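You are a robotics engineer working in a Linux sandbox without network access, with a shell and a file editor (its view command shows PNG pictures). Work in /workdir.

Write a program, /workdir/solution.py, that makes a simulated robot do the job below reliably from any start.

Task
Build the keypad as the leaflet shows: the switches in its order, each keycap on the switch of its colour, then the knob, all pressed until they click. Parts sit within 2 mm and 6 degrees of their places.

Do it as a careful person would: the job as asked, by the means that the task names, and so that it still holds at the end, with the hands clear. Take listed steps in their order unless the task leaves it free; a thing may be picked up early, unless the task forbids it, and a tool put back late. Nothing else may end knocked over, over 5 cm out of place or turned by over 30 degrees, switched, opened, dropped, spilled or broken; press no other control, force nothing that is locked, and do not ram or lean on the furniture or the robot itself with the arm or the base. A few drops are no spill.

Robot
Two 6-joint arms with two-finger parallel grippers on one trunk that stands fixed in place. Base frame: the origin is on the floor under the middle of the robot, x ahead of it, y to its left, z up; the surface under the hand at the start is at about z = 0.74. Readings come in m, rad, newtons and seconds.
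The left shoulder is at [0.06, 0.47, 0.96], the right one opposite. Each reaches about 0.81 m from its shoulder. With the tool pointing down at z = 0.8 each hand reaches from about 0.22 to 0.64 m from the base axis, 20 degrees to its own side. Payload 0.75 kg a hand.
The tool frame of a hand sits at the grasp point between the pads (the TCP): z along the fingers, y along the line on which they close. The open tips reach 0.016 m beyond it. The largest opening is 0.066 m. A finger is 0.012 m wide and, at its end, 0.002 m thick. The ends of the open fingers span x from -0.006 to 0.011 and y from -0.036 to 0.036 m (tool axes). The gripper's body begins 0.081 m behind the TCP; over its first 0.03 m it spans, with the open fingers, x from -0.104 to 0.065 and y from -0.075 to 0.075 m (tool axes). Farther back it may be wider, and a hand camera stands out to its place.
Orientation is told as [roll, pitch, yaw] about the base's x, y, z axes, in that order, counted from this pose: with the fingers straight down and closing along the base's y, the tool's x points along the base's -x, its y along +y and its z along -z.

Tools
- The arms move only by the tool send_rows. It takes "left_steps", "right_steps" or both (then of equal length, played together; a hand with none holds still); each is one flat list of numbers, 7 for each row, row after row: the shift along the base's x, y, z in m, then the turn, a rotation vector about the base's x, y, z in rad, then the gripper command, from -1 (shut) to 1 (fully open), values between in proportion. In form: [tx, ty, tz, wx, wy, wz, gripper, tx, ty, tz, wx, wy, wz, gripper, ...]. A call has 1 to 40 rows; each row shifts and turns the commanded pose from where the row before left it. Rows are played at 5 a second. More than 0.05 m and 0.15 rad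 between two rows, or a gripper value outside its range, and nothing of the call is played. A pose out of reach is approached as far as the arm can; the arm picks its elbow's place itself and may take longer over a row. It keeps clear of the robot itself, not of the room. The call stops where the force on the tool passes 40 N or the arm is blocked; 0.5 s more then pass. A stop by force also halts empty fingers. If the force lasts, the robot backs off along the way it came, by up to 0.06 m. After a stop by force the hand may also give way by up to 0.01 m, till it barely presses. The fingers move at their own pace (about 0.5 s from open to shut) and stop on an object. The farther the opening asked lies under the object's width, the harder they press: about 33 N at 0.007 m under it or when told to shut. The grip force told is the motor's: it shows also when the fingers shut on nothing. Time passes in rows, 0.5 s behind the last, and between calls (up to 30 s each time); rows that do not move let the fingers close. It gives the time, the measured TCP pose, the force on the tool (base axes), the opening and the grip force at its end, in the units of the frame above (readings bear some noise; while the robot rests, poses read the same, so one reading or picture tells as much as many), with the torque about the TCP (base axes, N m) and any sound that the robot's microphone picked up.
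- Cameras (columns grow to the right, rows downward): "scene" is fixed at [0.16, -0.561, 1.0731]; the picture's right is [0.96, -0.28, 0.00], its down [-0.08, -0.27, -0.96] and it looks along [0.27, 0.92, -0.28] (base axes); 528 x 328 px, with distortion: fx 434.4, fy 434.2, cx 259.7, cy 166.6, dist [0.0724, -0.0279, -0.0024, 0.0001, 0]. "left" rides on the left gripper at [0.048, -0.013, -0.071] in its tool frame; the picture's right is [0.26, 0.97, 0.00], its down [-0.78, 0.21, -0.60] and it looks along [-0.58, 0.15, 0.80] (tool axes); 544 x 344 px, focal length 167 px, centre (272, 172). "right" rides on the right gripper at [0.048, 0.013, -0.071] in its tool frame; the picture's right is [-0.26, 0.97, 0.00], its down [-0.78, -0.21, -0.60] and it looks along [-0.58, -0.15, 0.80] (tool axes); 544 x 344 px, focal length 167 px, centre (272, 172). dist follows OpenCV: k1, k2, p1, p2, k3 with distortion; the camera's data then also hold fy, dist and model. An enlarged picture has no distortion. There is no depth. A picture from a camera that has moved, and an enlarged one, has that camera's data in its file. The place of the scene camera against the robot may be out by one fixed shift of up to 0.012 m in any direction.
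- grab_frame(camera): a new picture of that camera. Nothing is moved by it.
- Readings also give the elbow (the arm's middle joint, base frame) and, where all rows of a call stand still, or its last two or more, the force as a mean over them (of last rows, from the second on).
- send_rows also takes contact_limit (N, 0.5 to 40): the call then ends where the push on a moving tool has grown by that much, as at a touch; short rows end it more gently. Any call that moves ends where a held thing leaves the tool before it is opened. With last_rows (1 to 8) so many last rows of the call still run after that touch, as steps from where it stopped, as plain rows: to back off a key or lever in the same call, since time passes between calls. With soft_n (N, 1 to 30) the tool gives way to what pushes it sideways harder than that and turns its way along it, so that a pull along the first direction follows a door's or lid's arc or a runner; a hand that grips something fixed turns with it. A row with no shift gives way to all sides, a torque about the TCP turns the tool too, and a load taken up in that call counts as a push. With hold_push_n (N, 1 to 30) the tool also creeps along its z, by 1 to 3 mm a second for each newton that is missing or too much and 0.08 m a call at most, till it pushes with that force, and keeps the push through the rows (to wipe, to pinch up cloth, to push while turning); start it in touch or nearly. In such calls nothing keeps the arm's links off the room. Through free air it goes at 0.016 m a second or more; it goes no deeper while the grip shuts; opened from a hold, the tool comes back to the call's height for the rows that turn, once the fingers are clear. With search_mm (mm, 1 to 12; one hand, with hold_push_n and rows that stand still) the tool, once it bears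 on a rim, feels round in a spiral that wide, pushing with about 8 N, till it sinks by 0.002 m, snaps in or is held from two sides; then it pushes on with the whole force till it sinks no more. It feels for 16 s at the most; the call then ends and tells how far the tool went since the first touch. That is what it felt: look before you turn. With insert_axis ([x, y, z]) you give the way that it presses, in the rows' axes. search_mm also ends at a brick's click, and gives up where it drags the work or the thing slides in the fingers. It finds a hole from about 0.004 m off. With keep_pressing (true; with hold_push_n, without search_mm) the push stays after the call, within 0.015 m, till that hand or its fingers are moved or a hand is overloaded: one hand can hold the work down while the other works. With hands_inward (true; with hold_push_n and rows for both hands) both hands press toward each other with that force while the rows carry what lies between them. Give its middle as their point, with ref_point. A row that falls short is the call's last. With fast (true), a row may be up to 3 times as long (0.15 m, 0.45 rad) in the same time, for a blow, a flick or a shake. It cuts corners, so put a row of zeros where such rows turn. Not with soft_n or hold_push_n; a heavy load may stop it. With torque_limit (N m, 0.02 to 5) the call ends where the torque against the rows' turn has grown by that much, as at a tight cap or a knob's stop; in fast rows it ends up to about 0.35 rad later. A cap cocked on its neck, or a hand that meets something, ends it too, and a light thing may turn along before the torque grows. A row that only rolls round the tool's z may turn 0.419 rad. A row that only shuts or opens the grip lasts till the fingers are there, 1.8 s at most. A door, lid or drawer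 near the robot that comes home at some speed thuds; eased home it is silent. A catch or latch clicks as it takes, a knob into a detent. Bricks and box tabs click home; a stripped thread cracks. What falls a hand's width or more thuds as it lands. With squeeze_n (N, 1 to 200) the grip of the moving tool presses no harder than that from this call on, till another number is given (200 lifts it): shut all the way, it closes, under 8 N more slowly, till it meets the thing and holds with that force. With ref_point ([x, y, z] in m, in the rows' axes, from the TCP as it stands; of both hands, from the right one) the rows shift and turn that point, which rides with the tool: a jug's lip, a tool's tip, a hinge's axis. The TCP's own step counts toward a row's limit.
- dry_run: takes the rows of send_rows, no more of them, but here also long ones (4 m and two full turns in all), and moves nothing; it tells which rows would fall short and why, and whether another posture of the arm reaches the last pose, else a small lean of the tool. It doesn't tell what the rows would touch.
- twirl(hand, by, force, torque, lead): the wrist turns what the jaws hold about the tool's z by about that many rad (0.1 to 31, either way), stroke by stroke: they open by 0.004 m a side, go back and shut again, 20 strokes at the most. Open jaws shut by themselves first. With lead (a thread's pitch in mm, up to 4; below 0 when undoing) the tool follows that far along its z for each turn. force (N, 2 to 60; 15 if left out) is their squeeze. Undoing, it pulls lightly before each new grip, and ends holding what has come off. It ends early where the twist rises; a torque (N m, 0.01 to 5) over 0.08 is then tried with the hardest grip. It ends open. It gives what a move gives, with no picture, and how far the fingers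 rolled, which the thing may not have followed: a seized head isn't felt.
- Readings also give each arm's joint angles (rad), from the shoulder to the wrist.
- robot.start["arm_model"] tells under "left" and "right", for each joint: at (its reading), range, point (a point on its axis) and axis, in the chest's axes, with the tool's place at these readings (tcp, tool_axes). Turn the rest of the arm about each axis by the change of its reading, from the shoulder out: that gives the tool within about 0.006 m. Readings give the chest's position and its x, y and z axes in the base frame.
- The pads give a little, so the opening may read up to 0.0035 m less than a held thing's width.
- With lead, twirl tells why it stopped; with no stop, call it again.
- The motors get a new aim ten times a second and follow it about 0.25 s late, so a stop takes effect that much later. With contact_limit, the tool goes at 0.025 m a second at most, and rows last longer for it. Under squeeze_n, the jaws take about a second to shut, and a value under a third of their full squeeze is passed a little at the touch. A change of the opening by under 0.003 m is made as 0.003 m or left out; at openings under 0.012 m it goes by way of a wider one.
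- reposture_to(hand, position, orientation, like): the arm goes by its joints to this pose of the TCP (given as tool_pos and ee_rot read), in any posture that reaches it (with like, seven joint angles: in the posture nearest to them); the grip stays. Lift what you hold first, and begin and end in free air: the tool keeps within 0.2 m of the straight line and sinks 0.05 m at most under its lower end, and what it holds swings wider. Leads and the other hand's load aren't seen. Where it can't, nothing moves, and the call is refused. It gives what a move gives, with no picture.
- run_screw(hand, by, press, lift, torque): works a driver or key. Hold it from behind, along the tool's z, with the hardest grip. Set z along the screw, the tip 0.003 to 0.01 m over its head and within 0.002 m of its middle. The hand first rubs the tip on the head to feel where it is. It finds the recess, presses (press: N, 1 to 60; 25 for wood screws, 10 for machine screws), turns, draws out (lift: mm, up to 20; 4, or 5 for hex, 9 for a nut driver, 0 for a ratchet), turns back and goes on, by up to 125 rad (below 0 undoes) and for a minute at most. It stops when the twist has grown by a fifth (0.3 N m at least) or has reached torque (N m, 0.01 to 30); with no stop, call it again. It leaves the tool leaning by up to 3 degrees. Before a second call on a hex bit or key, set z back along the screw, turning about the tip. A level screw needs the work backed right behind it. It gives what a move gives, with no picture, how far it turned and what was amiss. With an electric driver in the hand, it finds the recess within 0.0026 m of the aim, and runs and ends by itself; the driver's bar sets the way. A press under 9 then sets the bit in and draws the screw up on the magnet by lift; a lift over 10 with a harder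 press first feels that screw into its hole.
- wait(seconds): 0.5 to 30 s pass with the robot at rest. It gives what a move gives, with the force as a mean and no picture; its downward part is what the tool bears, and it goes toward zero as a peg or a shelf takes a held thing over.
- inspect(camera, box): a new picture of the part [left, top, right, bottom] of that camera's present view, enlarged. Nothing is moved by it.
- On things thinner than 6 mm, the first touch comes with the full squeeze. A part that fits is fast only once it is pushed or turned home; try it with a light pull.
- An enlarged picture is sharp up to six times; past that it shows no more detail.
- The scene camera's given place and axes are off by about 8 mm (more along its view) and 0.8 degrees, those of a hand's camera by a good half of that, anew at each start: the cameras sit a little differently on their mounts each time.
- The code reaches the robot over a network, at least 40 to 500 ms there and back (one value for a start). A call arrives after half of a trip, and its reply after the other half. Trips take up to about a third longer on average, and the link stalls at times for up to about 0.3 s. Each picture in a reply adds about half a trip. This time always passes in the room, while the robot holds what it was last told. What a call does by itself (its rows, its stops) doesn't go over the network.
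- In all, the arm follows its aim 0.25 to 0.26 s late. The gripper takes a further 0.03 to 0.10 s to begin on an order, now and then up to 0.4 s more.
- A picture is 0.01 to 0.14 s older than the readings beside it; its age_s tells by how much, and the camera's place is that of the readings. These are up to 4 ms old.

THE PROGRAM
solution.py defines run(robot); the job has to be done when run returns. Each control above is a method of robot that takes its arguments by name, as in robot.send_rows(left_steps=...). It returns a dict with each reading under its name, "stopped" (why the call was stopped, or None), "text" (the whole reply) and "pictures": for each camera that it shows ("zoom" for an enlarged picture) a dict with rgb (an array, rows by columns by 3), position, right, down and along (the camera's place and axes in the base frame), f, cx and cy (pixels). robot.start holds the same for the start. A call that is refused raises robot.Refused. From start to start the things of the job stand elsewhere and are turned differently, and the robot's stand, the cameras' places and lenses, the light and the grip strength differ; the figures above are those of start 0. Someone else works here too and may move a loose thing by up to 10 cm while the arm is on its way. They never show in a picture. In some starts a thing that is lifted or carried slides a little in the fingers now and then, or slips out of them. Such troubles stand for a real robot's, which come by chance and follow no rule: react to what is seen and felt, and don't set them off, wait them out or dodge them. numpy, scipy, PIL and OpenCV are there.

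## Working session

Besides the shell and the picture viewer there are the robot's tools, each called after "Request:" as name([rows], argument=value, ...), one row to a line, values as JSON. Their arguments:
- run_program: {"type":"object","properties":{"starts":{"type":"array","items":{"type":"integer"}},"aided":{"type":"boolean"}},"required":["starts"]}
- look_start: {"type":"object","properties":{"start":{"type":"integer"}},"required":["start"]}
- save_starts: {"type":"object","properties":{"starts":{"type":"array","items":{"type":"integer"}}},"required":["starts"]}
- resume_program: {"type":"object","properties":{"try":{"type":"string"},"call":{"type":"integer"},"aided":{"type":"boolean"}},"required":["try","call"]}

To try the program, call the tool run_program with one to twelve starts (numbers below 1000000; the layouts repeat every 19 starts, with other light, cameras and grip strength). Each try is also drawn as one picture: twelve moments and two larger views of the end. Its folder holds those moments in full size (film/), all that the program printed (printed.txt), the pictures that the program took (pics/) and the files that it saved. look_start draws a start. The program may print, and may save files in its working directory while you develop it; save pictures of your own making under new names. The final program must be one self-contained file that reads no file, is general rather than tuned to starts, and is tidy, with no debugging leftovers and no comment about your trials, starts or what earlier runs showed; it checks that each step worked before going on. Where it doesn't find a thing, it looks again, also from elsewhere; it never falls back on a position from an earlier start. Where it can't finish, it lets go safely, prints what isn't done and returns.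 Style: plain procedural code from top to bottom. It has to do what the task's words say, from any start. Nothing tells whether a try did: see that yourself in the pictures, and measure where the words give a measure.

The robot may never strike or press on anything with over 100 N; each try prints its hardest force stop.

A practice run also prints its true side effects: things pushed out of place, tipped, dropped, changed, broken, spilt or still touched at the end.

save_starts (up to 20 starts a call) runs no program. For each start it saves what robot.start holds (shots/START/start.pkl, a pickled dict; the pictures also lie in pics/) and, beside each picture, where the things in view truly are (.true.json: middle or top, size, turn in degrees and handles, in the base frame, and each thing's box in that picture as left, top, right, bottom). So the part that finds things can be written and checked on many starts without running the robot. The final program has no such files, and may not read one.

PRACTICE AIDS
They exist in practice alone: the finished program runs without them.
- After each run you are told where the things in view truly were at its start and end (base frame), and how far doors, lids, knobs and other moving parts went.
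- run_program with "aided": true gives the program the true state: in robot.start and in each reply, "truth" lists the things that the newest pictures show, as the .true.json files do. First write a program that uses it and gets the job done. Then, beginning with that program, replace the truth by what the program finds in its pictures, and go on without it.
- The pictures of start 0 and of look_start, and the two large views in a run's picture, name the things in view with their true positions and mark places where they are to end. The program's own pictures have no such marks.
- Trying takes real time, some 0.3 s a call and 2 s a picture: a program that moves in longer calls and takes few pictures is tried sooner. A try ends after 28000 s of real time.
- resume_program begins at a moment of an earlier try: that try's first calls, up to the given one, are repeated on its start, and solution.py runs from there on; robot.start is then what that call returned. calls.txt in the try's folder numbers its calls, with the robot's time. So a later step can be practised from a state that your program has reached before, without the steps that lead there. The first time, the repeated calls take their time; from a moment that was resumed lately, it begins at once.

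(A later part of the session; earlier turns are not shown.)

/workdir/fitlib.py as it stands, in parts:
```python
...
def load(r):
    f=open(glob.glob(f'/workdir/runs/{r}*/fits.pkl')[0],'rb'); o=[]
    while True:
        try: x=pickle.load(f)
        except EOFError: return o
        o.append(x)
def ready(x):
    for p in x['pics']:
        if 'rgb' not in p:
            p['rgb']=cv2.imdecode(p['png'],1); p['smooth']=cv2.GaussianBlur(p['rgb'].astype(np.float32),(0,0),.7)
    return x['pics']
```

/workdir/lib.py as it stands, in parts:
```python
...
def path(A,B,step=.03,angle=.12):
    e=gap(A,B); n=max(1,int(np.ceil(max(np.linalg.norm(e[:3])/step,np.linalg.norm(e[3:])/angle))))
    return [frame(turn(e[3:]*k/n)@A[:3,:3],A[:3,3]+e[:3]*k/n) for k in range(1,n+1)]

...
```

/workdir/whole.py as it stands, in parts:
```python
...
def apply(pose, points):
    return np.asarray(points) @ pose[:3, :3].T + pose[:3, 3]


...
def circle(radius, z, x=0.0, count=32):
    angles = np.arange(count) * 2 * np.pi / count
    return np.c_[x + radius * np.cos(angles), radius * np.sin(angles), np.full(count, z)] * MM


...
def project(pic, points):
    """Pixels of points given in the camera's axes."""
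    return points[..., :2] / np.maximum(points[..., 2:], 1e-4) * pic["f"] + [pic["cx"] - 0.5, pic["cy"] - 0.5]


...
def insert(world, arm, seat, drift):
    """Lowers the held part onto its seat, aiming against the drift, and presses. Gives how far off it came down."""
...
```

```bash
cd /workdir && cat src/g_plan.py src/h_search.py
```

```text
# ---------------------------------------------------------------- reach, room and routes

TRAVEL = TABLE + 0.065
BODY = np.array([[90, 0, 128, 40], [-52, 15, 97, 24], [-52, -15, 97, 24], [0, 60, 112, 36], [0, -60, 112, 36],
                 [0, 0, 125, 50], [0, 0, 190, 56]]) * MM
LEANS = (0, 0.13, -0.13, 0.26, -0.26, 0.39, -0.39, 0.52, -0.52, 0.65, 0.78, 0.87)
SEAT_LEANS = LEANS[:5]
WIDEST, SPARE = 66 * MM, 12 * MM
GRIP_HEIGHT = {"switch": -0.2 * MM, "cap": 1 * MM, "knob": 5 * MM}


def hand_balls(opening):
    """The hand as balls (middle and radius); those of its body include a margin."""
    fingers = [[x, side * (opening / 2 / MM + 2 + 0.43 * z), z, 0] for z in (0, 6, 12, 20, 30, 45, 70)
               for side in (-1, 1) for x in (-5 - 0.2 * z, 0, 5 + 0.34 * z)]
    return np.vstack([BODY, np.array(fingers) * MM])


def box_distance(points, low, high):
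    beyond = np.maximum(np.array(low) - points, points - np.array(high))
    return np.linalg.norm(beyond.clip(min=0), axis=1) + beyond.max(axis=1).clip(max=0)


def case_distance(case, points):
    return box_distance(apply(inv(case), points), (-0.076, -0.028, -1), (0.076, 0.024, 0))


def clearance(world, pose, balls):
    """The least distance from the hand to table, trunk, leaflet, case and all parts but the one at its tips."""
    points = apply(pose, balls[:, :3])
    distances = [np.where(balls[:, 3] > 0, points[:, 2] - TABLE, 1),
                 box_distance(points, (-1, -0.6, 0), (0.164, 0.6, 0.87))]
    if world["leaflet"] is not None:
        to_board = box_distance(apply(inv(world["leaflet"] @ BOARD), points), (-0.24, -0.1, -0.2), (0.24, 0.3, 0.025))
        distances.append(np.where(points[:, 2] > TABLE + 0.04, to_board, 1))
    if world["case"] is not None:
        distances += [case_distance(world["case"], points),
                      box_distance(apply(inv(world["case"]), points), (-0.064, -0.01, -1), (0.06, 0.01, 0.019))]
    for _, place in world["spots"]:
        if np.linalg.norm((place - pose[:3, 3])[:2]) > 0.016:
            beside = np.linalg.norm((points - place)[:, :2], axis=1) - 0.012
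            distances.append(np.maximum(beside, points[:, 2] - TABLE - 0.016))
    return (np.min(distances, axis=0) - balls[:, 3]).min()


def stretch(arm, pose):
    """The distance from shoulder to wrist."""
    return np.linalg.norm(apply(as_read(arm, pose) @ inv(arm["hand"]), arm["points"][4]) - arm["points"][1])


def posture(arm, pose):
    """Joint angles for a pose, with the elbow up and the wrist well bent; None where there are none."""
    if stretch(arm, pose) > 0.594:
        return None
    joints = arm["zero"].copy()
    joints[0] += np.cross(outward(arm, arm["hand"]), outward(arm, pose)) @ arm["axes"][0]
    joints[5] += wrapped(yaw_of(pose) - yaw_of(forward(arm, joints)[0])) * arm["axes"][5][2]
    joints, reached = solve(arm, as_read(arm, pose), joints)
    joints = wrapped(joints)
    inside = ((joints > arm["range"][:, 0] + 0.015) & (joints < arm["range"][:, 1] - 0.015)).all()
    return joints if reached and inside and joints[4] > 0.3 else None


def effort(world, arm, pose, balls):
    """How awkward a pose is; infinite where it is out of reach or something is in the way."""
    room = clearance(world, pose, balls) if stretch(arm, pose) < 0.59 else -np.inf
    joints = posture(arm, pose) if room > -0.006 else None
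    if joints is None or abs(joints[5]) > 2.9:
        return np.inf
    overhang = np.linalg.norm((apply(pose, BODY[0, :3]) - world["case"][:3, 3])[:2])
    failures = sum(np.linalg.norm(gap(pose, other) * [4, 4, 4, 1, 1, 1]) < 0.11 for other in world["failed"])
    strain = (15 * max(0, stretch(arm, pose) - 0.568) + 6 * max(0, joints[1] + 0.08 - arm["range"][1, 1])
              + 0.2 * max(0, 0.7 - joints[4]) + 0.02 * abs(joints[5] - arm["joints"][5]))
    crowding = 50 * max(0, 0.008 - room) + 3 * max(0, overhang - 0.3)
    return np.linalg.norm(tilt_of(pose)) + strain + crowding + 0.4 * failures


def raised(arm, pose, height):
    """A pose lifted to a height, or as near to it as the arm reaches."""
    while pose[2, 3] < height - 0.001 and stretch(arm, shifted(pose, 0.01 * UP)) < max(0.585, stretch(arm, pose)):
        pose = shifted(pose, min(0.01, height - pose[2, 3]) * UP)
    return pose


def route(arm, goal, height):
    """Poses up to a height, across by the joints' shortest way, and down to the goal; None if out of reach."""
    start = hand(arm)
    first, last = raised(arm, start, height), raised(arm, goal, height)
    a, b = solve(arm, as_read(arm, first), arm["joints"])[0], posture(arm, last)
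    if b is None:
        return None
    count = int((np.abs(b - a) / [0.06, 0.07, 0.11, 0.11, 0.11, 0.12]).max()) + 1
    across = []
    for share in np.arange(1, count + 1) / count:
        pose = corrected(arm, forward(arm, a + (b - a) * share)[0])
        level = first[2, 3] + (last[2, 3] - first[2, 3]) * share
        across.append(raised(arm, shifted(pose, min(0, level - pose[2, 3]) * UP), level))
    return upward(start, first[2, 3] - start[2, 3]), across, line(last, goal)


def travel(world, arm, goal, lowest=TRAVEL):
    """Goes to a pose by the lowest route that is clear."""
    balls = hand_balls(arm["opening"] or arm["width"])
    for height in lowest + np.array([0, 0.03, 0.06, 0.1, 0.15, 0.24]):
        legs = route(arm, goal, height)
        if legs and min(clearance(world, pose, balls) for pose in legs[1]) > 0:
            log("  travel", arm["name"], round(height - TABLE, 3), [len(leg) for leg in legs])  #dev
            return sweep(arm, sum(legs, []))
    log("  NO ROUTE", arm["name"], goal[:3, 3])  #dev
    return False


def grip_on(kind, lean):
    """The hand's pose in a part's axes. It leans about its closing line, a positive lean lowering the camera."""
    corner = 5.1 * MM * abs(np.sin(lean))
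    height = max(GRIP_HEIGHT[kind] + min(corner, MM), TABLE - RESTS_AT[kind] + MM + corner)
    return frame(turn([0, -lean, 0]), [4 * MM * np.sin(lean), 0, height])


def easiest(world, arm, pose, turns, grip, balls):
    """Of a part's pose turned by equal steps, the one that is best held with this grip, after its effort."""
    poses = [pose @ spin(2 * np.pi * step / turns) for step in range(turns)]
    return min(((effort(world, arm, pose @ grip, balls), pose) for pose in poses), key=lambda option: option[0])


def span(kind, grip):
    """The width of a part along the closing line."""
    return WIDTH[kind] * (1 if kind == "knob" else np.abs(grip[:2, 1]).sum())


def plan_pick(world, arm, part, lean, askew):
    """The best grip with this lean, after its effort. With askew, closing fingers may have to turn the part square."""
    options = []
    for twist in np.radians(range(0, 360, 15 if askew or part["kind"] == "knob" else 90)):
        grip = spin(twist) @ grip_on(part["kind"], lean)
        width = span(part["kind"], grip)
        cost = effort(world, arm, part["pose"] @ grip, hand_balls(width + SPARE))
        options.append((cost + width / WIDTH[part["kind"]] - 1, grip))
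    return min(options, key=lambda option: option[0])


def plan_roll(world, arm, part):
    """The best grip on a part that has tipped over: by the sides that stand upright, leaning towards its top."""
    kind, options = part["kind"], []
    middle = apply(lying(kind, part["tilt"]), WIDEST_AT[kind] * UP)
    for twist in (0, np.pi):
        for lean in LEANS:
            grip = spin(twist, middle) @ frame(turn([0, -lean, 0])) @ frame(None, -2 * MM * UP)
            cost = effort(world, arm, part["pose"] @ grip, hand_balls(WIDTH[kind] + SPARE))
            options.append((cost + 2.5 * abs(wrapped(lean + part["tilt"] * np.cos(twist))), grip))
    return min(options, key=lambda option: option[0])


def plan_seat(world, arm, kind, place, grip):
    """The fingers close across the row, for there is no room between the keys."""
    cost, pose = easiest(world, arm, world["case"] @ seat_of(kind, place), 12 if kind == "knob" else 2, grip, BODY)
    return cost, inv(world["case"]) @ pose


def plan_grip(world, arm, part, seats):
    """Effort and grip for a loose part, and whether the grip also serves at the seat, whose efforts are by lean."""
    if part["tilt"]:
        return *plan_roll(world, arm, part), False
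    picks = {lean: plan_pick(world, arm, part, lean, False) for lean in seats}
    lean = min(seats, key=lambda lean: picks[lean][0] + seats[lean])
    if arm is world["main"] and picks[lean][0] + seats[lean] < 1:
        return *picks[lean], True
    return *min((plan_pick(world, arm, part, lean, True) for lean in LEANS), key=lambda option: option[0]), False


def plan_aside(world, arm, part):
    """A pose for the held part on free wood, well within the main arm's reach. It may stand tilted, to drop flat."""
    table = ~grown(~grown(world["table"], 4), 22)
    places = np.c_[GRID[::8, ::8][table[::8, ::8]], np.zeros(table[::8, ::8].sum())] + RESTS_AT[part["kind"]] * UP
    reach = np.linalg.norm((places - world["main"]["points"][0])[:, :2], axis=1)
    costs = np.linalg.norm((places - hand(arm)[:3, 3])[:, :2], axis=1) + 5 * (reach - 0.53).clip(min=0)
    grip, balls = inv(part["in hand"]), hand_balls(WIDTH[part["kind"]] + SPARE)
    slope = np.arctan2(-grip[0, 2], grip[2, 2])
    tilts = slope - np.clip(slope, min(LEANS), max(LEANS)) + np.sign(slope) * np.array([0, 0.2, 0.4])
    options = []
    for index in np.argsort(costs):
        others = [np.linalg.norm((place - places[index])[:2]) for _, place in world["spots"]]
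        if min(others, default=1) > 0.045 and is_apart(world, places[index]):
            for tilt in tilts:
                tip = frame(turn([0, tilt, 0]), WIDTH[part["kind"]] / 2 * abs(np.sin(tilt)) * UP)
                cost, pose = easiest(world, arm, frame(None, places[index]), 12, tip @ grip, balls)
                options.append((cost + 1.3 * abs(tilt) + 3 * costs[index], pose @ tip))
            if sum(np.isfinite(option[0]) for option in options) > 8:
                break
    cost, pose = min(options, key=lambda option: option[0], default=(np.inf, None))
    return pose if np.isfinite(cost) else None


def is_apart(world, place):
    """Whether a place leaves the hand room from case, leaflet and trunk."""
    point = np.array([place])
    return (case_distance(world["case"], point)[0] > 0.04 and place[0] > 0.26
            and box_distance(apply(inv(world["leaflet"]), point), (-0.21, 0, -1), (0.21, 0.2, 1))[0] > 0.08)


def plan_shift(world):
    """A short slide of the case, past the loose parts, after which the main hand reaches every seat well."""
    table = ~grown(~grown(world["table"], 20), 32)
    places = np.array([place for _, place in world["spots"]]).reshape(-1, 3)
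    steps = np.arange(-14, 15) * 0.01
    options = []
    for shift in (np.array([x, y, 0]) for x in steps for y in steps):
        if all(table[cell_of(end + shift)] for end in apply(world["case"], box(70, 0, 0))):
            gaps = np.array([case_distance(shifted(world["case"], step), places) for step in np.linspace(0, shift, 12)])
            crowding = (gaps[0].clip(max=0.025) - gaps.min(axis=0)).clip(min=0).sum()
            options.append((4 * np.linalg.norm(shift) + 20 * crowding, shift))
    best = (np.inf, None)
    for cost, shift in sorted(options, key=lambda option: option[0]):
        moved = {**world, "case": shifted(world["case"], shift)}
        if cost < best[0]:
            cost += max(min(plan_seat(moved, world["main"], kind, place, grip_on(kind, lean))[0] for lean in SEAT_LEANS)
                        for kind, place in (("switch", 0), ("switch", 4), ("knob", 0)))
            best = min(best, (cost, shift), key=lambda option: option[0])
    return best[1]


def plan_case_grip(world, shift):
    """The main hand's pose in the case's axes that serves best before and after a slide; None where none does."""
    moved, balls = {**world, "case": shifted(world["case"], shift)}, hand_balls(WIDEST)
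    grips = [spin(yaw, np.array([x, -2, -9]) * MM) @ frame(turn([0, -lean, 0]) @ turn([roll, 0, 0]))
             for x in (0, -20, 20, -40, 40, -60, 60) for yaw in (0, np.pi)
             for lean in LEANS for roll in (0, 0.1, -0.1, 0.2, -0.2)]
    costs = [max(effort(state, world["main"], state["case"] @ grip, balls) for state in (world, moved))
             + 3 * abs(grip[0, 3]) + abs(grip[2, 1]) for grip in grips]
    return grips[np.argmin(costs)] if np.isfinite(min(costs)) else None


# ---------------------------------------------------------------- searching the table

def park(world, arm):
    side = np.sign(arm["points"][0, 1])
    goal = spin(0, [0.26, 0.32 * side, 1.05])
    return np.linalg.norm(gap(hand(arm), goal)) < 0.06 or travel(world, arm, goal, TRAVEL if world["order"] else 1.03)


def make_room(world, arm):
    return all(park(world, other) for other in world["arms"] if other is not arm)


def visit(world, arm, point):
    """Points the fingers at a place, leaning as reach and room demand. A held part hides less from farther off."""
    out, back = outward(arm, frame(None, point)), frame(None, (0.27 if arm["held"] else 0.15) * UP)
    poses = [spin(np.arctan2(out[1], out[0]) + yaw, point) @ frame(turn([0, -lean, 0])) @ back
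             for lean in (0, 0.2, 0.4, 0.6) for yaw in (0, 0.7, -0.7)]
    if not arm["held"]:
        arm["opening"] = WIDEST if arm["calibrated"] else 0.04
    for pose in poses:
        if (stretch(arm, pose) < 0.575 and posture(arm, pose) is not None
                and clearance(world, pose, hand_balls(WIDEST)) > 0.02):
            if not (make_room(world, arm) and travel(world, arm, pose)):
                return False
            if arm["calibrated"] or calibrate(arm):
                return True
    log("  NO VIEW", arm["name"], point)  #dev
    return False


def scan(world, arm, zoom=1.6):
    """Takes a wide picture of what the fingers point at, and renews what is known of the table there."""
    pic = look(arm, apply(hand(arm), -0.2 * UP), zoom)
    masks = colour_masks(pic)
    view = top_view(pic, eye(arm), masks, TABLE + 0.008)
    shown = blur(view["wood"], 10) > 0.6
    world["table"] |= view["wood"]
    fresh = find_spots(view)
    world["spots"] = fresh + [(colour, place) for colour, place in world["spots"] if not shown[cell_of(place)]
                              and not any(hue == colour and np.linalg.norm(place - new) < 0.03 for hue, new in fresh)]
    log_scan(arm, pic, view, fresh, world)  #dev
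    return pic, eye(arm), masks


def read_leaflet(world, arm, guess):
    """Reads the order of the colours from the leaflet's view from above, starting at the end away from the knob."""
    pic = look(arm, apply(guess @ BOARD, PRINTED_KEYS[3]), 3)
    guesses = [(SHAPES["leaflet"], guess)]
    _, seen, quality = best_fit(arm, [pic], guesses, 0.012, [0.02] * 3 + [0.03] * 3)
    masks, order = colour_masks(pic), []
    for key in PRINTED_KEYS:
        pixels = project(pic, apply(seen @ BOARD, np.vstack([circle(3, 0), circle(6, 0)]) + key))
        u, v = pixels.round().astype(int).clip(0, np.array(pic["rgb"].shape[1::-1]) - 1).T
        order += [name for name in VIVID + ("white",) if masks[name][v, u].mean() > 0.5]
    log("  leaflet", order)  #dev
    if quality > 0.6 and len(set(order)) == 5:
        pose = eye(arm) @ seen
        world["leaflet"], world["order"] = spin(yaw_of(pose), [*pose[:2, 3], TABLE]), order
        log_leaflet(world)  #dev


def look_around(world, shift):
    """Scans the table with both hands from high up, reads the leaflet if need be, and gives where the case may be."""
    cases = []
    for arm in world["arms"]:
        side = np.sign(arm["points"][0, 1])
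        if not arm["held"]:
            arm["opening"] = WIDEST
        wrist = spin(-0.3 * side, [0.27, (0.16 + 0.07 * shift) * side, 1.26])
        for pitch in np.array([-0.27, 0, 0.27, 0.54]) + 0.08 * shift:
            pose = wrist @ frame(turn([0, -pitch, 0])) @ frame(None, -0.216 * UP)
            if make_room(world, arm) and travel(world, arm, pose, TRAVEL if world["order"] else 1.03):
                scanned = scan(world, arm, 1.3)
                cases.append(find_case(*scanned))
                if not world["order"]:
                    score, guess = find_leaflet(*scanned)
                    if score > 0.3:
                        read_leaflet(world, arm, guess)
    return [pose for score, pose in sorted(cases, key=lambda found: -found[0])[:2] if score > 0.25]


def workload(world, arm, case):
    """How far an arm has to reach for the case and, counting less, for the loose parts."""
    radii = [radius(arm, frame(None, place)) for _, place in world["spots"]]
    return radius(arm, case) + 0.3 * sum(radii) / max(len(radii), 1)


def locate_case(world, near):
    """Looks for the whole keypad from above, round a place. The arm that does so is the main arm from then on."""
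    arm = min(world["arms"], key=lambda arm: workload(world, arm, near) - holding(arm))
    for _ in range(3):
        if not visit(world, arm, near[:3, 3]):
            return False
        score, found = find_case(*scan(world, arm))
        if score < 0.2:
            return False
        if np.linalg.norm(gap(near, found)[:3]) < 0.03:
            shape = keypad_shape(world["seated"])
            pics = [look(arm, found[:3, 3], 9 * np.linalg.norm(gap(eye(arm), found)[:3]))]
            guesses = [(shape, found @ spin(end + yaw)) for end in (0, np.pi) for yaw in (-0.1, -0.05, 0, 0.05, 0.1)]
            seen = best_fit(arm, pics, guesses, 0.009, [0.01] * 3 + [0.04] * 3)[1]
            _, seen, quality = best_fit(arm, pics, [(shape, eye(arm) @ seen)], 0.003, [0.01] * 3 + [0.04] * 3)
            if quality > 0.6:
                world["case"], world["main"] = stand(arm, "case", seen), arm
                return True
        near = found
    return False


def find_keypad(world):
    """Finds the case where it was or else anywhere, and on the first call the leaflet too."""
    if world["case"] is not None and locate_case(world, world["case"]):
        return True
    for shift in range(3):
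        places = look_around(world, shift)
        if world["order"] and any(locate_case(world, place) for place in places):
            return True
    return False


def identify(arm, kind, hue, place):
    """Tells from a close picture whether a part of this kind rests at a spot. Gives its tilt and pose, or None."""
    pic = look(arm, place + 0.007 * UP, 6)
    kinds = ("knob",) if hue == "black" else ("switch", "cap")
    upright = [(other, 0, yaw) for other in kinds for yaw in range(0, 90, 18)]
    tipped = [(kind, tilt, yaw) for tilt in TIPPED[kind] for yaw in range(0, 360, 15)]
    best, needed = None, 0.5
    for options in (upright, tipped):
        guesses = [(loose_shape(other, tilt), spin(np.radians(yaw), [*place[:2], RESTS_AT[other]]))
                   for other, tilt, yaw in options]
        index, seen, quality = best_fit(arm, [pic], guesses, 0.005, [0.005] * 3 + [0.02, 0.02, 0.3])
        if quality > needed and abs((eye(arm) @ seen)[2, 3] - RESTS_AT[options[index][0]]) < 0.018:
            best = (*options[index][:2], seen)
        if quality > 0.75:
            break
        needed = max(quality + 0.05, 0.6)
    return {"tilt": best[1], "pose": stand(arm, kind, best[2])} if best and best[0] == kind else None


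def arms_for(world, place):
    """The arms, the better one for a place first: the main arm, unless it is clearly too far off."""
    return sorted(world["arms"],
                  key=lambda arm: max(radius(arm, frame(None, place)), 0.58) + 0.05 * (arm is not world["main"]))


def locate(world, kind, colour, second_choice):
    """Looks at one spot of the colour after another till it finds the part. Gives the arm that saw it, and the part."""
    for shift in range(3):
        visited = []
        for _ in range(6):
            places = [place for hue, place in world["spots"] if hue == colour
                      and np.linalg.norm(place - world["case"][:3, 3]) < 0.5
                      and all(np.linalg.norm(place - other) > 0.025 for other in visited)]
            if not places:
                break
            place = min(places, key=lambda place: np.linalg.norm(place - world["case"][:3, 3]))
            arm = arms_for(world, place)[second_choice]
            visited.append(place)
            if not visit(world, arm, place):
                continue
            scan(world, arm)
            for hue, spot in sorted(world["spots"], key=lambda spot: spot[0] != colour):
                if (hue == colour or (hue, kind) == ("black", "switch")) and np.linalg.norm(spot - place) < 0.05:
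                    visited.append(spot)
                    found = identify(arm, kind, hue, spot)
                    if found:
                        log_part({"kind": kind, "colour": colour, **found})  #dev
                        return arm, {"kind": kind, "colour": colour, **found}
        if shift < 2:
            look_around(world, shift + 1)
    return None, None
```

```bash
cd /workdir && cat src/i_job.py; cat tmp/t_ud.py; cat ed.py; cat fitlib.py; cat rep.py; cat key.sh
```

```text
# ---------------------------------------------------------------- handling the parts

MEETS = {"switch": 5 * MM, "cap": 2.5 * MM, "knob": 11.5 * MM}
LIGHT, FIRM = 14, 35


def straddle(world, arm, part, grip):
    """Brings the open fingers round a loose part, looking twice on the way. Gives how far off they are, or None."""
    for _ in range(3):
        if not (travel(world, arm, above(arm, part["pose"] @ grip, 0.062))
                and run_in(arm, part["pose"] @ grip, 0.048) and sight_part(arm, part, 0.012)
                and run_in(arm, part["pose"] @ grip, 0.018) and sight_part(arm, part, 0.003)):
            return None
        arrived = creep_to(arm, part["pose"] @ grip, (0.01, 0.005, 0))
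        squared = part["pose"] @ spin(yaw_of(grip))
        miss = squared[:3, :3].T @ gap(part["pose"] @ grip, hand(arm))[:3]
        log("  before grip", miss * 1000, arm["force"])  #dev
        if arrived and (np.abs(miss) < np.array([2.5, 4, 1.3]) * MM).all():
            return miss
    return None


def pick(world, arm, part, grip):
    """Takes a part off the table, and tells whether it is in the fingers."""
    arm["opening"] = span(part["kind"], grip) + SPARE
    choose_slant(arm, part["pose"])
    miss = straddle(world, arm, part, grip)
    if miss is None:
        world["failed"].append(part["pose"] @ grip)
        return False
    twist = yaw_of(grip)
    squared = shifted(lying(part["kind"], part["tilt"] * np.cos(twist)), -miss * [1, 0, 1])
    part["in hand"] = inv(grip) @ spin(twist) @ squared
    part["taken at"] = hand(arm) @ part["in hand"]
    world["spots"] = [spot for spot in world["spots"] if np.linalg.norm((spot[1] - part["pose"][:3, 3])[:2]) > 0.016]
    arm["held"], arm["clicked"] = part, False
    set_opening(arm, 0)
    return holding(arm) and rise(arm, 0.03) and holding(arm)


def let_go(arm):
    arm["held"] = None
    set_opening(arm, arm["width"] + SPARE)
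    rise(arm, 0.028)


def put_down(world, arm, pose):
    """Brings the held part to a pose on the table, and tells whether it got there."""
    goal = pose @ inv(arm["held"]["in hand"])
    log("  aside", goal[:3, 3] * 1000, np.degrees(tilt_of(goal)), np.degrees(tilt_of(pose)))  #dev
    choose_slant(arm, goal)
    if not (travel(world, arm, above(arm, goal, 0.055)) and holding(arm) and run_in(arm, goal, 0.04)
            and run_in(arm, goal, 0.018) and holding(arm)):
        return False
    if creep_to(arm, goal, (0.008,)):
        lower(arm, 0.02)
    return True


def set_aside(world, arm):
    """Leaves the held part on a free spot or else where it came from, and notes where to look for it again."""
    part = arm["held"]
    if holding(arm):
        for pose in (plan_aside(world, arm, part), part["taken at"]):
            if pose is not None and holding(arm) and put_down(world, arm, pose):
                break
    world["spots"].append((part["colour"], np.append(hand(arm)[:2, 3], TABLE)))
    let_go(arm)


def meeting_pose(world, part, seat):
    """The hand's pose at which the held part comes to its seat's rim."""
    return shifted(world["case"] @ seat @ inv(part["in hand"]), MEETS[part["kind"]] * UP)


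def is_in(off):
    return off[2] < 3.2 * MM and np.linalg.norm(off[:2]) < 2.5 * MM


def insert(world, arm, seat, drift):
    """Lowers the held part onto its seat, aiming against the drift, and presses. Gives how far off it came down."""
    part, kind = arm["held"], arm["held"]["kind"]
    for _ in range(3):
        goal = shifted(meeting_pose(world, part, seat), -drift)
        if not (run_in(arm, goal, 0.015) and creep_to(arm, goal, (0.01, 0.005))
                and sight_keypad(arm, world, seat, 0) and sight_held(arm)):
            return None
        goal = shifted(meeting_pose(world, part, seat), -drift)
        miss = gap(hand(arm), above(arm, goal, hand(arm)[2, 3] - goal[2, 3]))
        log("  aim miss", fmt(miss))  #dev
        if np.linalg.norm(miss[:2]) < 1.3 * MM and np.linalg.norm(miss[3:]) < 0.025:
            break
    creep_to(arm, goal, (0,))
    log("  at rim", fmt(offset(world["case"] @ seat, hand(arm) @ part["in hand"])), arm["force"])  #dev
    lower(arm, MEETS[kind] + 0.002)
    off = gap(world["case"] @ seat, hand(arm) @ part["in hand"])
    log("  lowered", fmt(offset(world["case"] @ seat, hand(arm) @ part["in hand"])), arm["force"])  #dev
    if not holding(arm):
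        return None
    press(arm, FIRM if is_in(off) and kind != "switch" else LIGHT, goal[2, 3] - MEETS[kind] - 2 * MM)
    log("  INSERT", kind, arm["clicked"], fmt(offset(world["case"] @ seat, hand(arm) @ part["in hand"])))  #dev
    return off[:3]


def bring(world, arm, place):
    """Carries the held part to the keypad. Gives its seat once it is in or has slipped out right over it, or None."""
    part, missed = arm["held"], np.zeros(3)
    for _ in range(6):
        cost, seat = plan_seat(world, arm, part["kind"], place, inv(part["in hand"]))
        goal = meeting_pose(world, part, seat)
        if not holding(arm):
            return seat if np.linalg.norm(gap(hand(arm), goal)[:2]) < 0.012 else None
        if not np.isfinite(cost):
            return None
        choose_slant(arm, goal, -world["case"][:3, 0])
        if not (travel(world, arm, above(arm, goal, 0.042)) and holding(arm)
                and run_in(arm, goal, 0.028) and sight_held(arm)):
            continue
        if apply(seat @ inv(part["in hand"]), box(7, 0, 0))[:, 2].min() < -2.7 * MM:
            log("  TOO DEEP")  #dev
            return None
        if not sight_keypad(arm, world, seat, 0.008):
            if not find_keypad(world):
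                return None
            continue
        off = insert(world, arm, seat, (1.3 * MM * arm["slant"] + 0.4 * MM * outward(arm, goal) + missed) * [1, 1, 0])
        if off is not None:
            if arm["clicked"] or is_in(gap(world["case"] @ seat, hand(arm) @ part["in hand"])):
                return seat
            missed = np.clip(missed + 0.35 * off, -MM, MM)
    world["failed"].append(world["case"] @ seat @ inv(part["in hand"]))
    return None


def push_home(world, arm, kind, seat, height):
    """Presses with the shut fingertips on a part that stands a height over its seat."""
    home = frame(hand(arm)[:3, :3], apply(world["case"] @ seat, TOP[kind] * UP))
    goal = shifted(home, (height + 2 * MM) * UP)
    set_opening(arm, 0)
    for _ in range(3):
        arrived = run_in(arm, goal, 0.015) and creep_to(arm, goal, (0.01, 0.005, 0))
        if arrived and np.linalg.norm(gap(hand(arm), goal)[:2]) < 1.8 * MM:
            log("  push from", fmt(offset(world["case"] @ seat, hand(arm))))  #dev
            lower(arm, height + 0.005)
            press(arm, FIRM, home[2, 3] - 4 * MM)
            break
    log("  PUSH", arm["clicked"], fmt(offset(world["case"] @ seat, hand(arm))))  #dev
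    rise(arm, 0.018)
    set_opening(arm, WIDTH[kind] + SPARE)


def settle(world, arm, kind, seat):
    """Checks that a part that was let go sits on its seat, and pushes it home if it has not clicked yet."""
    for _ in range(4):
        lifted = shifted(seat, (0 if arm["clicked"] else PROUD) * UP)
        off = sight_seated(arm, world, kind, seat) if sight_keypad(arm, world, seat, 0.004, [(kind, lifted)]) else None
        if arm["clicked"]:
            return True
        if off is not None and np.linalg.norm(off[:2]) < 3 * MM:
            push_home(world, arm, kind, seat, max(off[2], PROUD))
        else:
            log("  NO part on seat")  #dev
            rise(arm, 0.005)
    return arm["clicked"]


def shift_case(world):
    """Takes the case by its sides and moves it to where its seats are easy to reach."""
    arm, shift = world["main"], plan_shift(world)
    grip = None if shift is None else plan_case_grip(world, shift)
    log("SHIFT", shift, grip is not None and fmt(offset(np.eye(4), grip)))  #dev
    if grip is None or not make_room(world, arm):
        return
    arm["opening"], arm["clicked"] = WIDEST, False
    choose_slant(arm, world["case"] @ grip)
    arm["slant"] *= [0.6, 0.6, 1]
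    if (travel(world, arm, above(arm, world["case"] @ grip, 0.055)) and run_in(arm, world["case"] @ grip, 0.04)
            and sight_keypad(arm, world, frame(None, grip[:3, 3] * [1, 0, 0]), 0.008)
            and run_in(arm, world["case"] @ grip, 0.022) and creep_to(arm, world["case"] @ grip, (0.015, 0.007, 0))
            and set_opening(arm, 0) and arm["width"] > 0.04):
        start = hand(arm)
        goal = shifted(start, shift)
        if sweep(arm, upward(start, 0.008) + line(shifted(start, 0.008 * UP), above(arm, goal, 0.015), 0.008)):
            run_in(arm, goal, 0.003)
        lower(arm, 0.012)
        world["case"] = shifted(world["case"], gap(start, hand(arm))[:3] * [1, 1, 0])
    let_go(arm)
    find_keypad(world)


def install(world, kind, colour, place):
    """Gets one part into its place. One that is too far for that is first brought nearer, by either arm."""
    second_choice, shifts = False, 0
    for _ in range(12):
        seats = {lean: plan_seat(world, world["main"], kind, place, grip_on(kind, lean))[0] for lean in SEAT_LEANS}
        if min(seats.values()) > 0.5 and shifts < 3:
            shift_case(world)
            shifts += 1
            continue
        log("LOCATE", colour, kind)  #dev
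        arm, part = locate(world, kind, colour, second_choice)
        if part is None:
            return False
        cost, grip, at_once = plan_grip(world, arm, part, seats)
        log("PICK", arm["name"], "direct" if at_once else "relay", *(["lean", round(np.linalg.norm(tilt_of(grip)), 2), "twist", round(np.degrees(yaw_of(grip))), "cost", round(cost, 2), "radius", round(radius(arm, part["pose"]), 3), "tipped", round(part["tilt"], 2)] if grip is not None else []))  #dev
        second_choice = not np.isfinite(cost) and not second_choice
        if not np.isfinite(cost):
            continue
        picked = pick(world, arm, part, grip)
        seat = bring(world, arm, place) if picked and at_once else None
        if seat is not None:
            let_go(arm)
            if settle(world, arm, kind, seat):
                world["seated"].append((kind, seat_of(kind, place)))
                return True
        elif arm["held"]:
            log("ASIDE", picked, holding(arm))  #dev
            set_aside(world, arm)
    return False


def run(robot):
    arms = [new_arm(robot, name) for name in ("left", "right")]
    world = {"arms": arms, "main": None, "case": None, "leaflet": None, "order": None,
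             "seated": [], "spots": [], "failed": [], "table": np.zeros(GRID.shape[:2], bool)}
    log_truth(robot.start)  #dev
    if find_keypad(world):
        steps = [(kind, colour, place) for kind in ("switch", "cap") for place, colour in enumerate(world["order"])]
        steps.append(("knob", "black", 0))
        while steps and install(world, *steps[0]):
            steps.pop(0)
            log("DONE", len(world["seated"]))  #dev
        left = ", ".join(f"{colour} {kind}" for kind, colour, _ in steps)
        print(f"Not done: {left}." if left else "The keypad is built.")
    else:
        print("Nothing is done: the leaflet or the case was not found.")
    for arm in sorted(arms, key=lambda arm: hand(arm)[2, 3]):
        park(world, arm)
import sys,glob,pickle; sys.path.insert(0,'/workdir')
from fitlib import *
import whole as W, numpy as np
out=[]
for run in sorted(glob.glob('runs/03[5-9]_*')+glob.glob('runs/042*')+glob.glob('runs/028*')):
    R=[r for r in load(run.split('/')[1]) if r['name']=='identify']
    for i,r in enumerate(R):
        if r.get('tilt',0)==0 and r['kind']=='cap' and r['quality']>.4 or abs(r.get('tilt',0)-np.pi)<.01 and r['kind']=='cap' and r['quality']>.55:
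            if r.get('tilt',0)==0 and (r['quality']>.75 or (i+1<len(R) and R[i+1].get('tilt',0) and R[i+1]['n']==r['n']+1 and R[i+1]['quality']>max(.6,r['quality']+.05))): continue
            out.append((run,r))
print(len(out)); pickle.dump(out,open('tmp/ud.pkl','wb'))
ims=[]
for run,r in out:
    pic=ready(r)[0]; u,v=W.project(pic,W.apply(r['pose'],[0,0,.005])).astype(int)
    im=cv2.copyMakeBorder(pic['rgb'][:,:,::-1],80,80,80,80,0)[v:v+160,u:u+160].copy()
    cv2.putText(im,f"{len(ims)} {np.degrees(r.get('tilt',0)):.0f} {r['quality']:.2f}",(2,12),0,.45,(255,0,255),1); ims.append(im)
while len(ims)%12: ims.append(ims[0]*0)
cv2.imwrite('tmp/t.png',np.vstack([np.hstack(ims[i:i+12]) for i in range(0,len(ims),12)]))
def sub(p,a,b):
    s=open(p).read(); assert s.count(a)==1,(p,a,s.count(a)); open(p,'w').write(s.replace(a,b))
def cut(p,a,b,new):
    s=open(p).read(); i=s.index(a); j=s.index(b,i) if b else len(s); open(p,'w').write(s[:i]+new+s[j:])
A,B,C,D,E_,F,G,H,I=['/workdir/src/'+n+'.py' for n in 'a_geometry b_shapes c_fit d_arm e_look f_find g_plan h_search i_job'.split()]
import pickle,cv2,numpy as np,glob
import whole as S, dev
def load(r):
    f=open(glob.glob(f'/workdir/runs/{r}*/fits.pkl')[0],'rb'); o=[]
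    while True:
        try: x=pickle.load(f)
        except EOFError: return o
        o.append(x)
def ready(x):
    for p in x['pics']:
        if 'rgb' not in p:
            p['rgb']=cv2.imdecode(p['png'],1); p['smooth']=cv2.GaussianBlur(p['rgb'].astype(np.float32),(0,0),.7)
    return x['pics']
import sys,glob,re,numpy as np
num=lambda s:np.array([float(x) for x in re.findall(r'-?\d+\.?\d*',s)])
for f in sorted(sum([glob.glob(f'runs/{r}*/dev.txt') for r in sys.argv[1:]],[])):
    L=open(f).read().split('\n'); c=lambda s:sum(s in l for l in L)
    low={}
    for l in L:
        if l.startswith('  fit '):
            n=l.split()[1]; q=num(l.split('vs guess')[0]).max()
            if q<{'sight_part':.45,'sight_held':.4,'sight_seated':.4,'locate_case':.6}.get(n,0): low[n]=low.get(n,0)+1
    odd=[(i+1,l.split('!!')[1][:60]) for i,l in enumerate(L) if '!!' in l and "['heard: snap']" not in l]
    F=max(num(l.split(' F ')[1].split(']')[0])[2] for l in L if ' F [' in l)
    print(f[5:17],'ins',c('INSERT sw'),c('INSERT cap'),c('INSERT kn'),'push',c('PUSH True'),c('PUSH False'),'loc',c('LOCATE'),'relay',c(' relay'),'aside',c('ASIDE True True'),'LOST',c('ASIDE')-c('ASIDE True True'),'deep',c('TOO DEEP'),'no',c('  NO '),'case',c('fit locate_case')//2,'shift',c('SHIFT'),'Fmax',F,low,*odd[:4])
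#!/bin/bash
grep  'LOCATE\|SHIFT\|PART\|PICK\|INSERT\|PUSH\|ASIDE\|aside\|DONE\|NO \|TOO \|!!' runs/$1*/dev.txt | grep -v "heard: snap'\]" | cut -c1-${2:-170}
```

```bash
cd /workdir && grep -h "heard" runs/0[2-4]*/dev.txt | sed 's/.*!!//' | sort | uniq -c | sort -rn | head -20; grep -n -B12 -A22 "pop" runs/042_start290/dev.txt | cut -c1-220
```

```text
    554  ['heard: snap']
     11  ['head pan, tilt: [0.14, 0.953]', 'heard: snap']
      2  ['heard: pop']
      1  ['heard: thud', 'stopped in row 8 (left hand): the held thing left the tool; the commanded pose is now the measured one']
632-  held [ 0.21  0.1   0.47  0.37 -0.39 -0.07] width 0.0144
633-  aim miss [-0.14  1.13  0.   -0.09  0.43 -0.23]
634-      creep<<genexpr> l t532.7 at [409.2  28.  763.4] lag [-6.24  2.24 -1.14  0.77 -0.21  0.47] F [-6.1  6.6  1.7] w 14.4
635-  at rim [-0.55  0.75  4.92  0.11 -0.4   0.32] [-6.1  6.6  1.7]
636-      creep<lower l t533.6 at [409.8  27.3 762.3] lag [-6.08  1.55  0.26  0.66 -0.23  0.48] F [-6.   7.3  2.3] w 14.4
637-      creep<lower l t534.6 at [409.9  27.2 759.9] lag [-6.32  1.48  0.36  0.61 -0.29  0.48] F [-5.   5.2  2.4] w 14.4
638-      creep<lower l t535.5 at [410.2  26.9 759.8] lag [-6.39  1.23  2.76  0.6  -0.24  0.25] F [-8.9 11.1  5.9] w 14.4
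639-  lowered [ 0.15 -0.53  1.32 -0.06 -0.4   0.09] [-8.9 11.1  5.9]
640-      press<insert l t536.5 at [410.2  26.8 759.6] lag [-4.69 -1.81  8.82 -0.01 -0.53  0.19] F [-4.2  4.4  8.6] w 14.4
641-      press<insert l t537.5 at [410.4  26.9 759.1] lag [-2.87 -4.79 14.57 -0.73 -0.9   0.08] F [-3.3  2.8 13.6] w 14.4
642-      press<insert l t538.4 at [410.4  26.9 759.1] lag [-2.06 -6.28 17.69 -1.08 -1.08  0.11] F [-4.1  3.6 15.6] w 14.4 !! ['heard: snap']
643-  pressed True [-4.1  3.6 15.6] cmd 10.0
644:      press<insert l t539.4 at [410.4  26.9 759.6] lag [-6.11  1.18  2.56  0.7  -0.16 -0.04] F [-7.1  7.6  8. ] w 14.4 !! ['heard: pop']
645-  INSERT switch True [ 0.41 -0.63  1.12  0.06 -0.33 -0.2 ]
646-      set_opening<let_go l t540.5 at [410.8  25.7 759.4] lag [-5.79  0.02  2.36  0.49 -0.26  0.02] F [-6.43  6.49  4.5 ] w 26.6
647-      sweep<rise l t542.5 at [411.4  26.9 783.3] lag [ -7.68   4.1  -17.17   1.34   0.53  -0.12] F [ 3.1 -4.3 -4.1] w 26.4
648-  fit sight_keypad [0.8] vs guess [ 0.21  0.05  0.14 -0.62 -0.   -0.17] tilt [ 1.2 -0.8  0. ] -0.8
649-     [128]
650-  fit sight_seated [0.87 0.88] vs guess [-0.26 -0.05 -0.59  0.44 -0.12 -1.86] tilt [ 1.8 -0.8  0. ] -1.0
651-     [129]
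652-  seated switch [-0.26 -0.    1.41  0.41 -0.19 -1.86]
653-DONE 5
654-LOCATE green cap
655-  travel left 0.065 [5, 19, 1]
656-      sweep<travel l t548.7 at [ 262.8  314.7 1063.1] lag [ 0.55 -4.29  5.41 -0.27 -0.36  0.32] F [ 2.69 -2.77  2.5 ] w 26.4
657-  travel right 0.065 [0, 17, 1]
658-      sweep<travel r t553.1 at [511.3 -96.9 870.7] lag [-0.44 -2.38 -2.98  0.49  1.41 -0.62] F [-8.82 -6.49 -0.99] w 66.0
659-  scan [130] right green(538,-72) yellow(619,21) | all 6
660-  fit identify [0.19 0.21 0.23 0.21 0.26 0.4  0.3  0.28 0.23 0.86] vs guess [1.14 0.64 1.29 1.03 0.39 2.45] tilt [-3.1 -3.8  0. ] -1.9
661-     [131]
662-  PART green cap [539.74 -73.93] 74 tilt 0
663-PICK right relay lean 0.39 twist 0 cost 0.41 radius 0.622 tipped 0
664-  travel right 0.065 [0, 8, 1]
665-      sweep<travel r t556.2 at [537.6 -96.  807.6] lag [-1.45  1.21  3.54  0.34  1.46  0.24] F [1.53 1.3  1.86] w 30.0
666-      sweep<run_in r t557.8 at [536.1 -89.8 788.6] lag [-3.13 -5.07 -2.3   0.02  2.35  0.1 ] F [-8.7 -5.5  1.8] w 30.0
```

```bash
cd /workdir && grep -n -B12 -A22 "pop" runs/042_start297/dev.txt | cut -c1-220; cat dev.py | head -120
```

```text
499-     [094]
500-  held [-0.67  0.17  0.17 -0.09  0.18 -0.09] width 0.0144
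501-  aim miss [-0.93  0.43  0.    0.    0.    0.02]
502-      creep<<genexpr> l t393.1 at [323.5 -14.9 764.7] lag [-6.14  3.35 -1.94  0.41  0.06 -0.14] F [-4.3  7.2  2. ] w 14.4
503-  at rim [-0.48  0.87  5.81 -0.08 -0.01 -0.07] [-4.3  7.2  2. ]
504-      creep<lower l t394.2 at [324.  -15.9 763. ] lag [-5.96  2.37 -1.04  0.12 -0.01 -0.21] F [-1.6  2.4  1.5] w 14.4
505-      creep<lower l t395.2 at [324.5 -15.7 760.5] lag [-5.8   2.69 -1.04  0.18 -0.01 -0.2 ] F [-2.2  3.5  2. ] w 14.4
506-      creep<lower l t396.2 at [324.5 -15.7 760. ] lag [-6.16  2.79  0.86  0.18  0.05 -0.2 ] F [-5.2  8.2  6.4] w 14.4
507-  lowered [ 0.51 -0.    1.11 -0.31 -0.01 -0.12] [-5.2  8.2  6.4]
508-      press<insert l t397.2 at [324.5 -15.7 759.9] lag [-4.34 -0.18  6.77 -0.5  -0.37 -0.23] F [-4.8  6.4  9.8] w 14.4
509-      press<insert l t398.2 at [324.4 -15.8 759.1] lag [-2.63 -3.27 11.98 -1.24 -0.74 -0.31] F [-0.3 -0.8 15.9] w 14.4 !! ['heard: snap']
510-  pressed True [-0.3 -0.8 15.9] cmd 8.0
511:      press<insert l t399.3 at [324.6 -16.  759.9] lag [-6.09  2.55  0.77  0.4   0.17 -0.2 ] F [-5.7  9.9  5.9] w 14.4 !! ['heard: pop']
512-  INSERT switch True [ 0.57 -0.24  1.02 -0.08  0.1  -0.12]
513-      set_opening<let_go l t400.3 at [324.8 -17.1 759.6] lag [-5.89  1.37  0.47  0.12  0.16 -0.21] F [-4.54  5.59  4.77] w 26.6
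514-      sweep<rise l t402.3 at [325.  -15.1 782.4] lag [ -7.53   6.77 -19.54   1.89   0.88  -0.12] F [ 1.5 -2.3 -3. ] w 26.4
515-  fit sight_keypad [0.73] vs guess [ 0.55  0.11  0.16  0.03 -0.11 -0.04] tilt [ 0.8  2.1 -0. ] 0.5
516-     [095]
517-  fit sight_seated [0.96 0.96] vs guess [-0.41 -0.1  -0.81 -0.27  0.09  0.93] tilt [ 0.7  2.2 -0. ] 0.3
518-     [096]
519-  seated switch [-0.42 -0.09  1.19 -0.27  0.09  0.93]
520-DONE 5
521-LOCATE green cap
522-  travel left 0.065 [5, 16, 1]
523-      sweep<travel l t408.3 at [372.9 410.7 902.3] lag [-3.85 -2.54  0.72 -0.94  0.58  0.15] F [ 4.69 -1.   -0.46] w 66.0
524-  scan [097] left green(368,430) yellow(533,317) | all 6
525-  fit identify [0.18 0.4  0.2  0.18 0.16 0.66 0.76 0.24 0.22 0.2 ] vs guess [ 0.61  0.19  0.68  1.65  0.47 -1.39] tilt [ 0.7  2.2 -0. ] 0.3
526-     [098]
527-  PART green cap [369.53 425.78] 17 tilt 0
528-PICK left direct lean 0.13 twist -90 cost 0.3 radius 0.313 tipped 0
529-  travel left 0.065 [0, 7, 1]
530-      sweep<travel l t412.8 at [352.4 412.9 805.7] lag [-1.91 -1.03  6.78 -1.03  0.7   0.64] F [ 0.9 -0.1  2.1] w 30.0
531-      sweep<run_in l t414.4 at [354.7 416.6 790.1] lag [-6.22 -2.33  6.1  -0.95  1.53 -0.16] F [-1.7 -0.1  2.4] w 30.0
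532-  fit sight_part [0.76 0.74 0.75 0.72] vs guess [-1.45 -4.04 -0.99 -0.01  0.43 -0.26] tilt [-0.9  1.7  0. ] 0.2
533-     [099]
import numpy as np, cv2, pickle, sys
np.set_printoptions(precision=2,suppress=True,linewidth=250)
__all__=['log','fmt','log_move','show','log_truth','TRUTH','dump','restore','keep','log_scan','log_leaflet','log_part']
OUT=[]; N=[0]; TRUTH={}; G={}
def g(): 
    f=sys._getframe(2); return f.f_globals
def log(*a):
    if not OUT: OUT.append(open('dev.txt','w'))
    print(*a,file=OUT[0],flush=True)
def fmt(e): return np.r_[e[:3]*1000,np.degrees(e[3:])].round(2)
def log_truth(r):
    for t in r.get('truth') or []: TRUTH[t['name']]=t
def log_move(arm,aims,r):
    S=g(); h=arm['name']; log_truth(r)
    extra=[l for l in r['text'].split('\n') if not l.startswith(('left_','right_','time','chest','left joints','right joints','stops so'))]
    log(f"      {sys._getframe(2).f_code.co_name}<{sys._getframe(3).f_code.co_name} {h[0]} t{r['time']:.1f}",'at',(S['hand'](arm)[:3,3]*1000).round(1),'lag',fmt(S['gap'](aims[-1],arm['read'])),'F',arm['force'],'w',round(arm['width']*1000,1),*(['!!',extra] if extra else []))
def overlay(S,pic,shape,pose,k=1):
    im=cv2.resize(pic['rgb'][:,:,::-1],None,fx=k,fy=k,interpolation=cv2.INTER_CUBIC)
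    for a,b in S['visible'](pic,shape,pose)[1]:
        a,b=a*.8+b*.2,a*.2+b*.8
        cv2.line(im,tuple(((a+.5)*k*16-8).astype(int)),tuple(((b+.5)*k*16-8).astype(int)),(255,0,255),1,cv2.LINE_AA,4)
    return im
def show(pics,shape,pose,name):
    S=g(); N[0]+=1
    if not OUT: log()
    log(f'     [{N[0]:03d}]')
    for i,pic in enumerate(pics): cv2.imwrite(f'{N[0]:03d}_{name}{i or ""}.jpg',overlay(S,pic,shape,pose),[cv2.IMWRITE_JPEG_QUALITY,90])
    L=sys._getframe(1).f_locals; arm=L.get('arm'); U=sys._getframe(2).f_locals
    with open('fits.pkl','ab') as f:
        pickle.dump(dict(n=N[0],name=name,pose=pose,quality=L['fits'][L['index']][1] if 'index' in L else L.get('quality'),pics=[{**{k:v for k,v in p.items() if k not in('smooth','rgb')},'png':cv2.imencode('.png',p['rgb'])[1]} for p in pics],
            arm=arm and {k:v for k,v in arm.items() if k in('read','mount','tilt','lift','width','name')},kind=U['options'][L['index']][0] if 'options' in U else U.get('kind') or (U.get('part') or {}).get('kind'),tilt=U['options'][L['index']][1] if 'options' in U else (U.get('part') or {}).get('tilt',0),place=U.get('place'),colour=U.get('colour') or U.get('hue') or (U.get('part') or {}).get('colour'),guess=L.get('guesses') and S['inv'](S['eye'](arm))@L['guesses'][L['index']][1],seated=list((U.get('world') or {}).get('seated',[]))+list(U.get('extra',[]))),f)
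def keep(name,obj): pickle.dump(obj,open(name+'.pkl','wb'))
def strip(o):
    if isinstance(o,dict) and 'arms' in o:
        return {**o,'arms':[{k:v for k,v in a.items() if k!='robot'} for a in o['arms']]}
    return o
def dump(world,name='state'): pickle.dump(strip(world),open(name+'.pkl','wb'))
def restore(robot,run,name='state'):
    w=pickle.load(open(f'/workdir/runs/{run}/{name}.pkl','rb'))
    for a in w['arms']: a['robot']=robot
    return w

COL=dict(shown=(120,0,120),wood=(90,140,180),floor=(20,50,90),neutral=(128,128,128),green=(0,200,0),red=(0,0,255),blue=(255,60,0),yellow=(0,230,255),white=(255,255,255),black=(30,30,30))
def log_scan(arm,pic,view,fresh,world):
    S=g(); N[0]+=1
    log(f'  scan [{N[0]:03d}]',arm['name'],' '.join(f'{c}({p[0]*1000:.0f},{p[1]*1000:.0f})' for c,p in fresh),'| all',len(world['spots']))
    im=np.zeros(view['wood'].shape+(3,),np.uint8)
    for k,c in COL.items(): im[view[k]>0]=c
    for c,q in fresh: cv2.circle(im,S['cell_of'](q)[::-1],12,(255,0,255),1)
    cv2.imwrite(f'{N[0]:03d}_scan.jpg',np.vstack([pic['rgb'][:,:,::-1],cv2.resize(im[::-1,::-1],(544,362))]))
    with open('fits.pkl','ab') as f:
        pickle.dump(dict(n=N[0],name='scan',eye=S['eye'](arm),kind=None,case=world['case'],leaflet=world['leaflet'],seated=list(world['seated']),pics=[{**{k:v for k,v in pic.items() if k not in('smooth','rgb')},'png':cv2.imencode('.png',pic['rgb'])[1]}]),f)
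def log_leaflet(world):
    S=g(); P=world['leaflet']; log('  LEAFLET centre',S['apply'](P,[0,.0965,0])[:2]*1000,round(np.degrees(S['yaw_of'](P)),1))
def log_part(part):
    S=g(); P=part['pose']; log('  PART',part['colour'],part['kind'],P[:2,3]*1000,round(np.degrees(S['yaw_of'](P))%90),'tilt',round(np.degrees(part['tilt'])))
```

```bash
cd /workdir && cat > tmp/t_ud2.py <<'E'
import sys,glob,pickle; sys.path.insert(0,'/workdir')
from fitlib import *
import whole as W, numpy as np
out=pickle.load(open('tmp/ud.pkl','rb'))
true={37,38,39,40,41,44,59,64,87,88,89,90,112,114}
res=[]
for i,(run,r) in enumerate(out):
    pic=ready(r)[0]
    def lv(ring):
        u,v=W.project(pic,W.apply(r['pose'],ring)).round().astype(int).clip(0,np.array(pic['rgb'].shape[1::-1])-1).T
        return pic['smooth'][v,u].sum(axis=1)
    a=lv(W.circle(2.3,11.35)); b=lv(W.circle(5.6,11.35))
    res.append((round(np.median(a)/np.median(b),2),i,i in true,r['colour'],round(np.degrees(r.get('tilt',0))),round(r['quality'],2)))
res.sort()
for x in res[:26]: print(x)
print(res[-6:])
E
python3 tmp/t_ud2.py
```

```text
(np.float32(0.44), 64, True, 'blue', 180, 0.67)
(np.float32(0.46), 59, True, 'green', 180, 0.82)
(np.float32(0.51), 114, True, 'blue', 180, 0.77)
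(np.float32(0.52), 41, True, 'green', 180, 0.72)
(np.float32(0.52), 90, True, 'red', 180, 0.73)
(np.float32(0.53), 87, True, 'red', 180, 0.78)
(np.float32(0.53), 89, True, 'red', 180, 0.6)
(np.float32(0.54), 44, True, 'yellow', 180, 0.88)
(np.float32(0.57), 112, True, 'white', 180, 0.87)
(np.float32(0.64), 39, True, 'green', 0, 0.59)
(np.float32(0.69), 38, True, 'green', 0, 0.51)
(np.float32(0.72), 88, True, 'red', 0, 0.59)
(np.float32(0.73), 40, True, 'yellow', 0, 0.6)
(np.float32(0.8), 37, True, 'green', 0, 0.53)
(np.float32(0.99), 19, False, 'green', 0, 0.64)
(np.float32(0.99), 98, False, 'green', 0, 0.74)
(np.float32(0.99), 99, False, 'green', 0, 0.69)
(np.float32(0.99), 103, False, 'green', 180, 0.61)
(np.float32(1.0), 0, False, 'green', 0, 0.72)
(np.float32(1.0), 1, False, 'green', 0, 0.71)
(np.float32(1.0), 2, False, 'red', 0, 0.74)
(np.float32(1.0), 3, False, 'white', 0, 0.74)
(np.float32(1.0), 4, False, 'blue', 0, 0.72)
(np.float32(1.0), 5, False, 'green', 0, 0.74)
(np.float32(1.0), 6, False, 'red', 0, 0.75)
(np.float32(1.0), 7, False, 'blue', 0, 0.68)
[(np.float32(1.01), 22, False, 'blue', 0, 0.73), (np.float32(1.01), 47, False, 'blue', 180, 0.57), (np.float32(1.01), 58, False, 'blue', 180, 0.58), (np.float32(1.01), 70, False, 'green', 0, 0.58), (np.float32(1.01), 170, False, 'blue', 180, 0.69), (np.float32(1.02), 18, False, 'blue', 0, 0.68)]
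```

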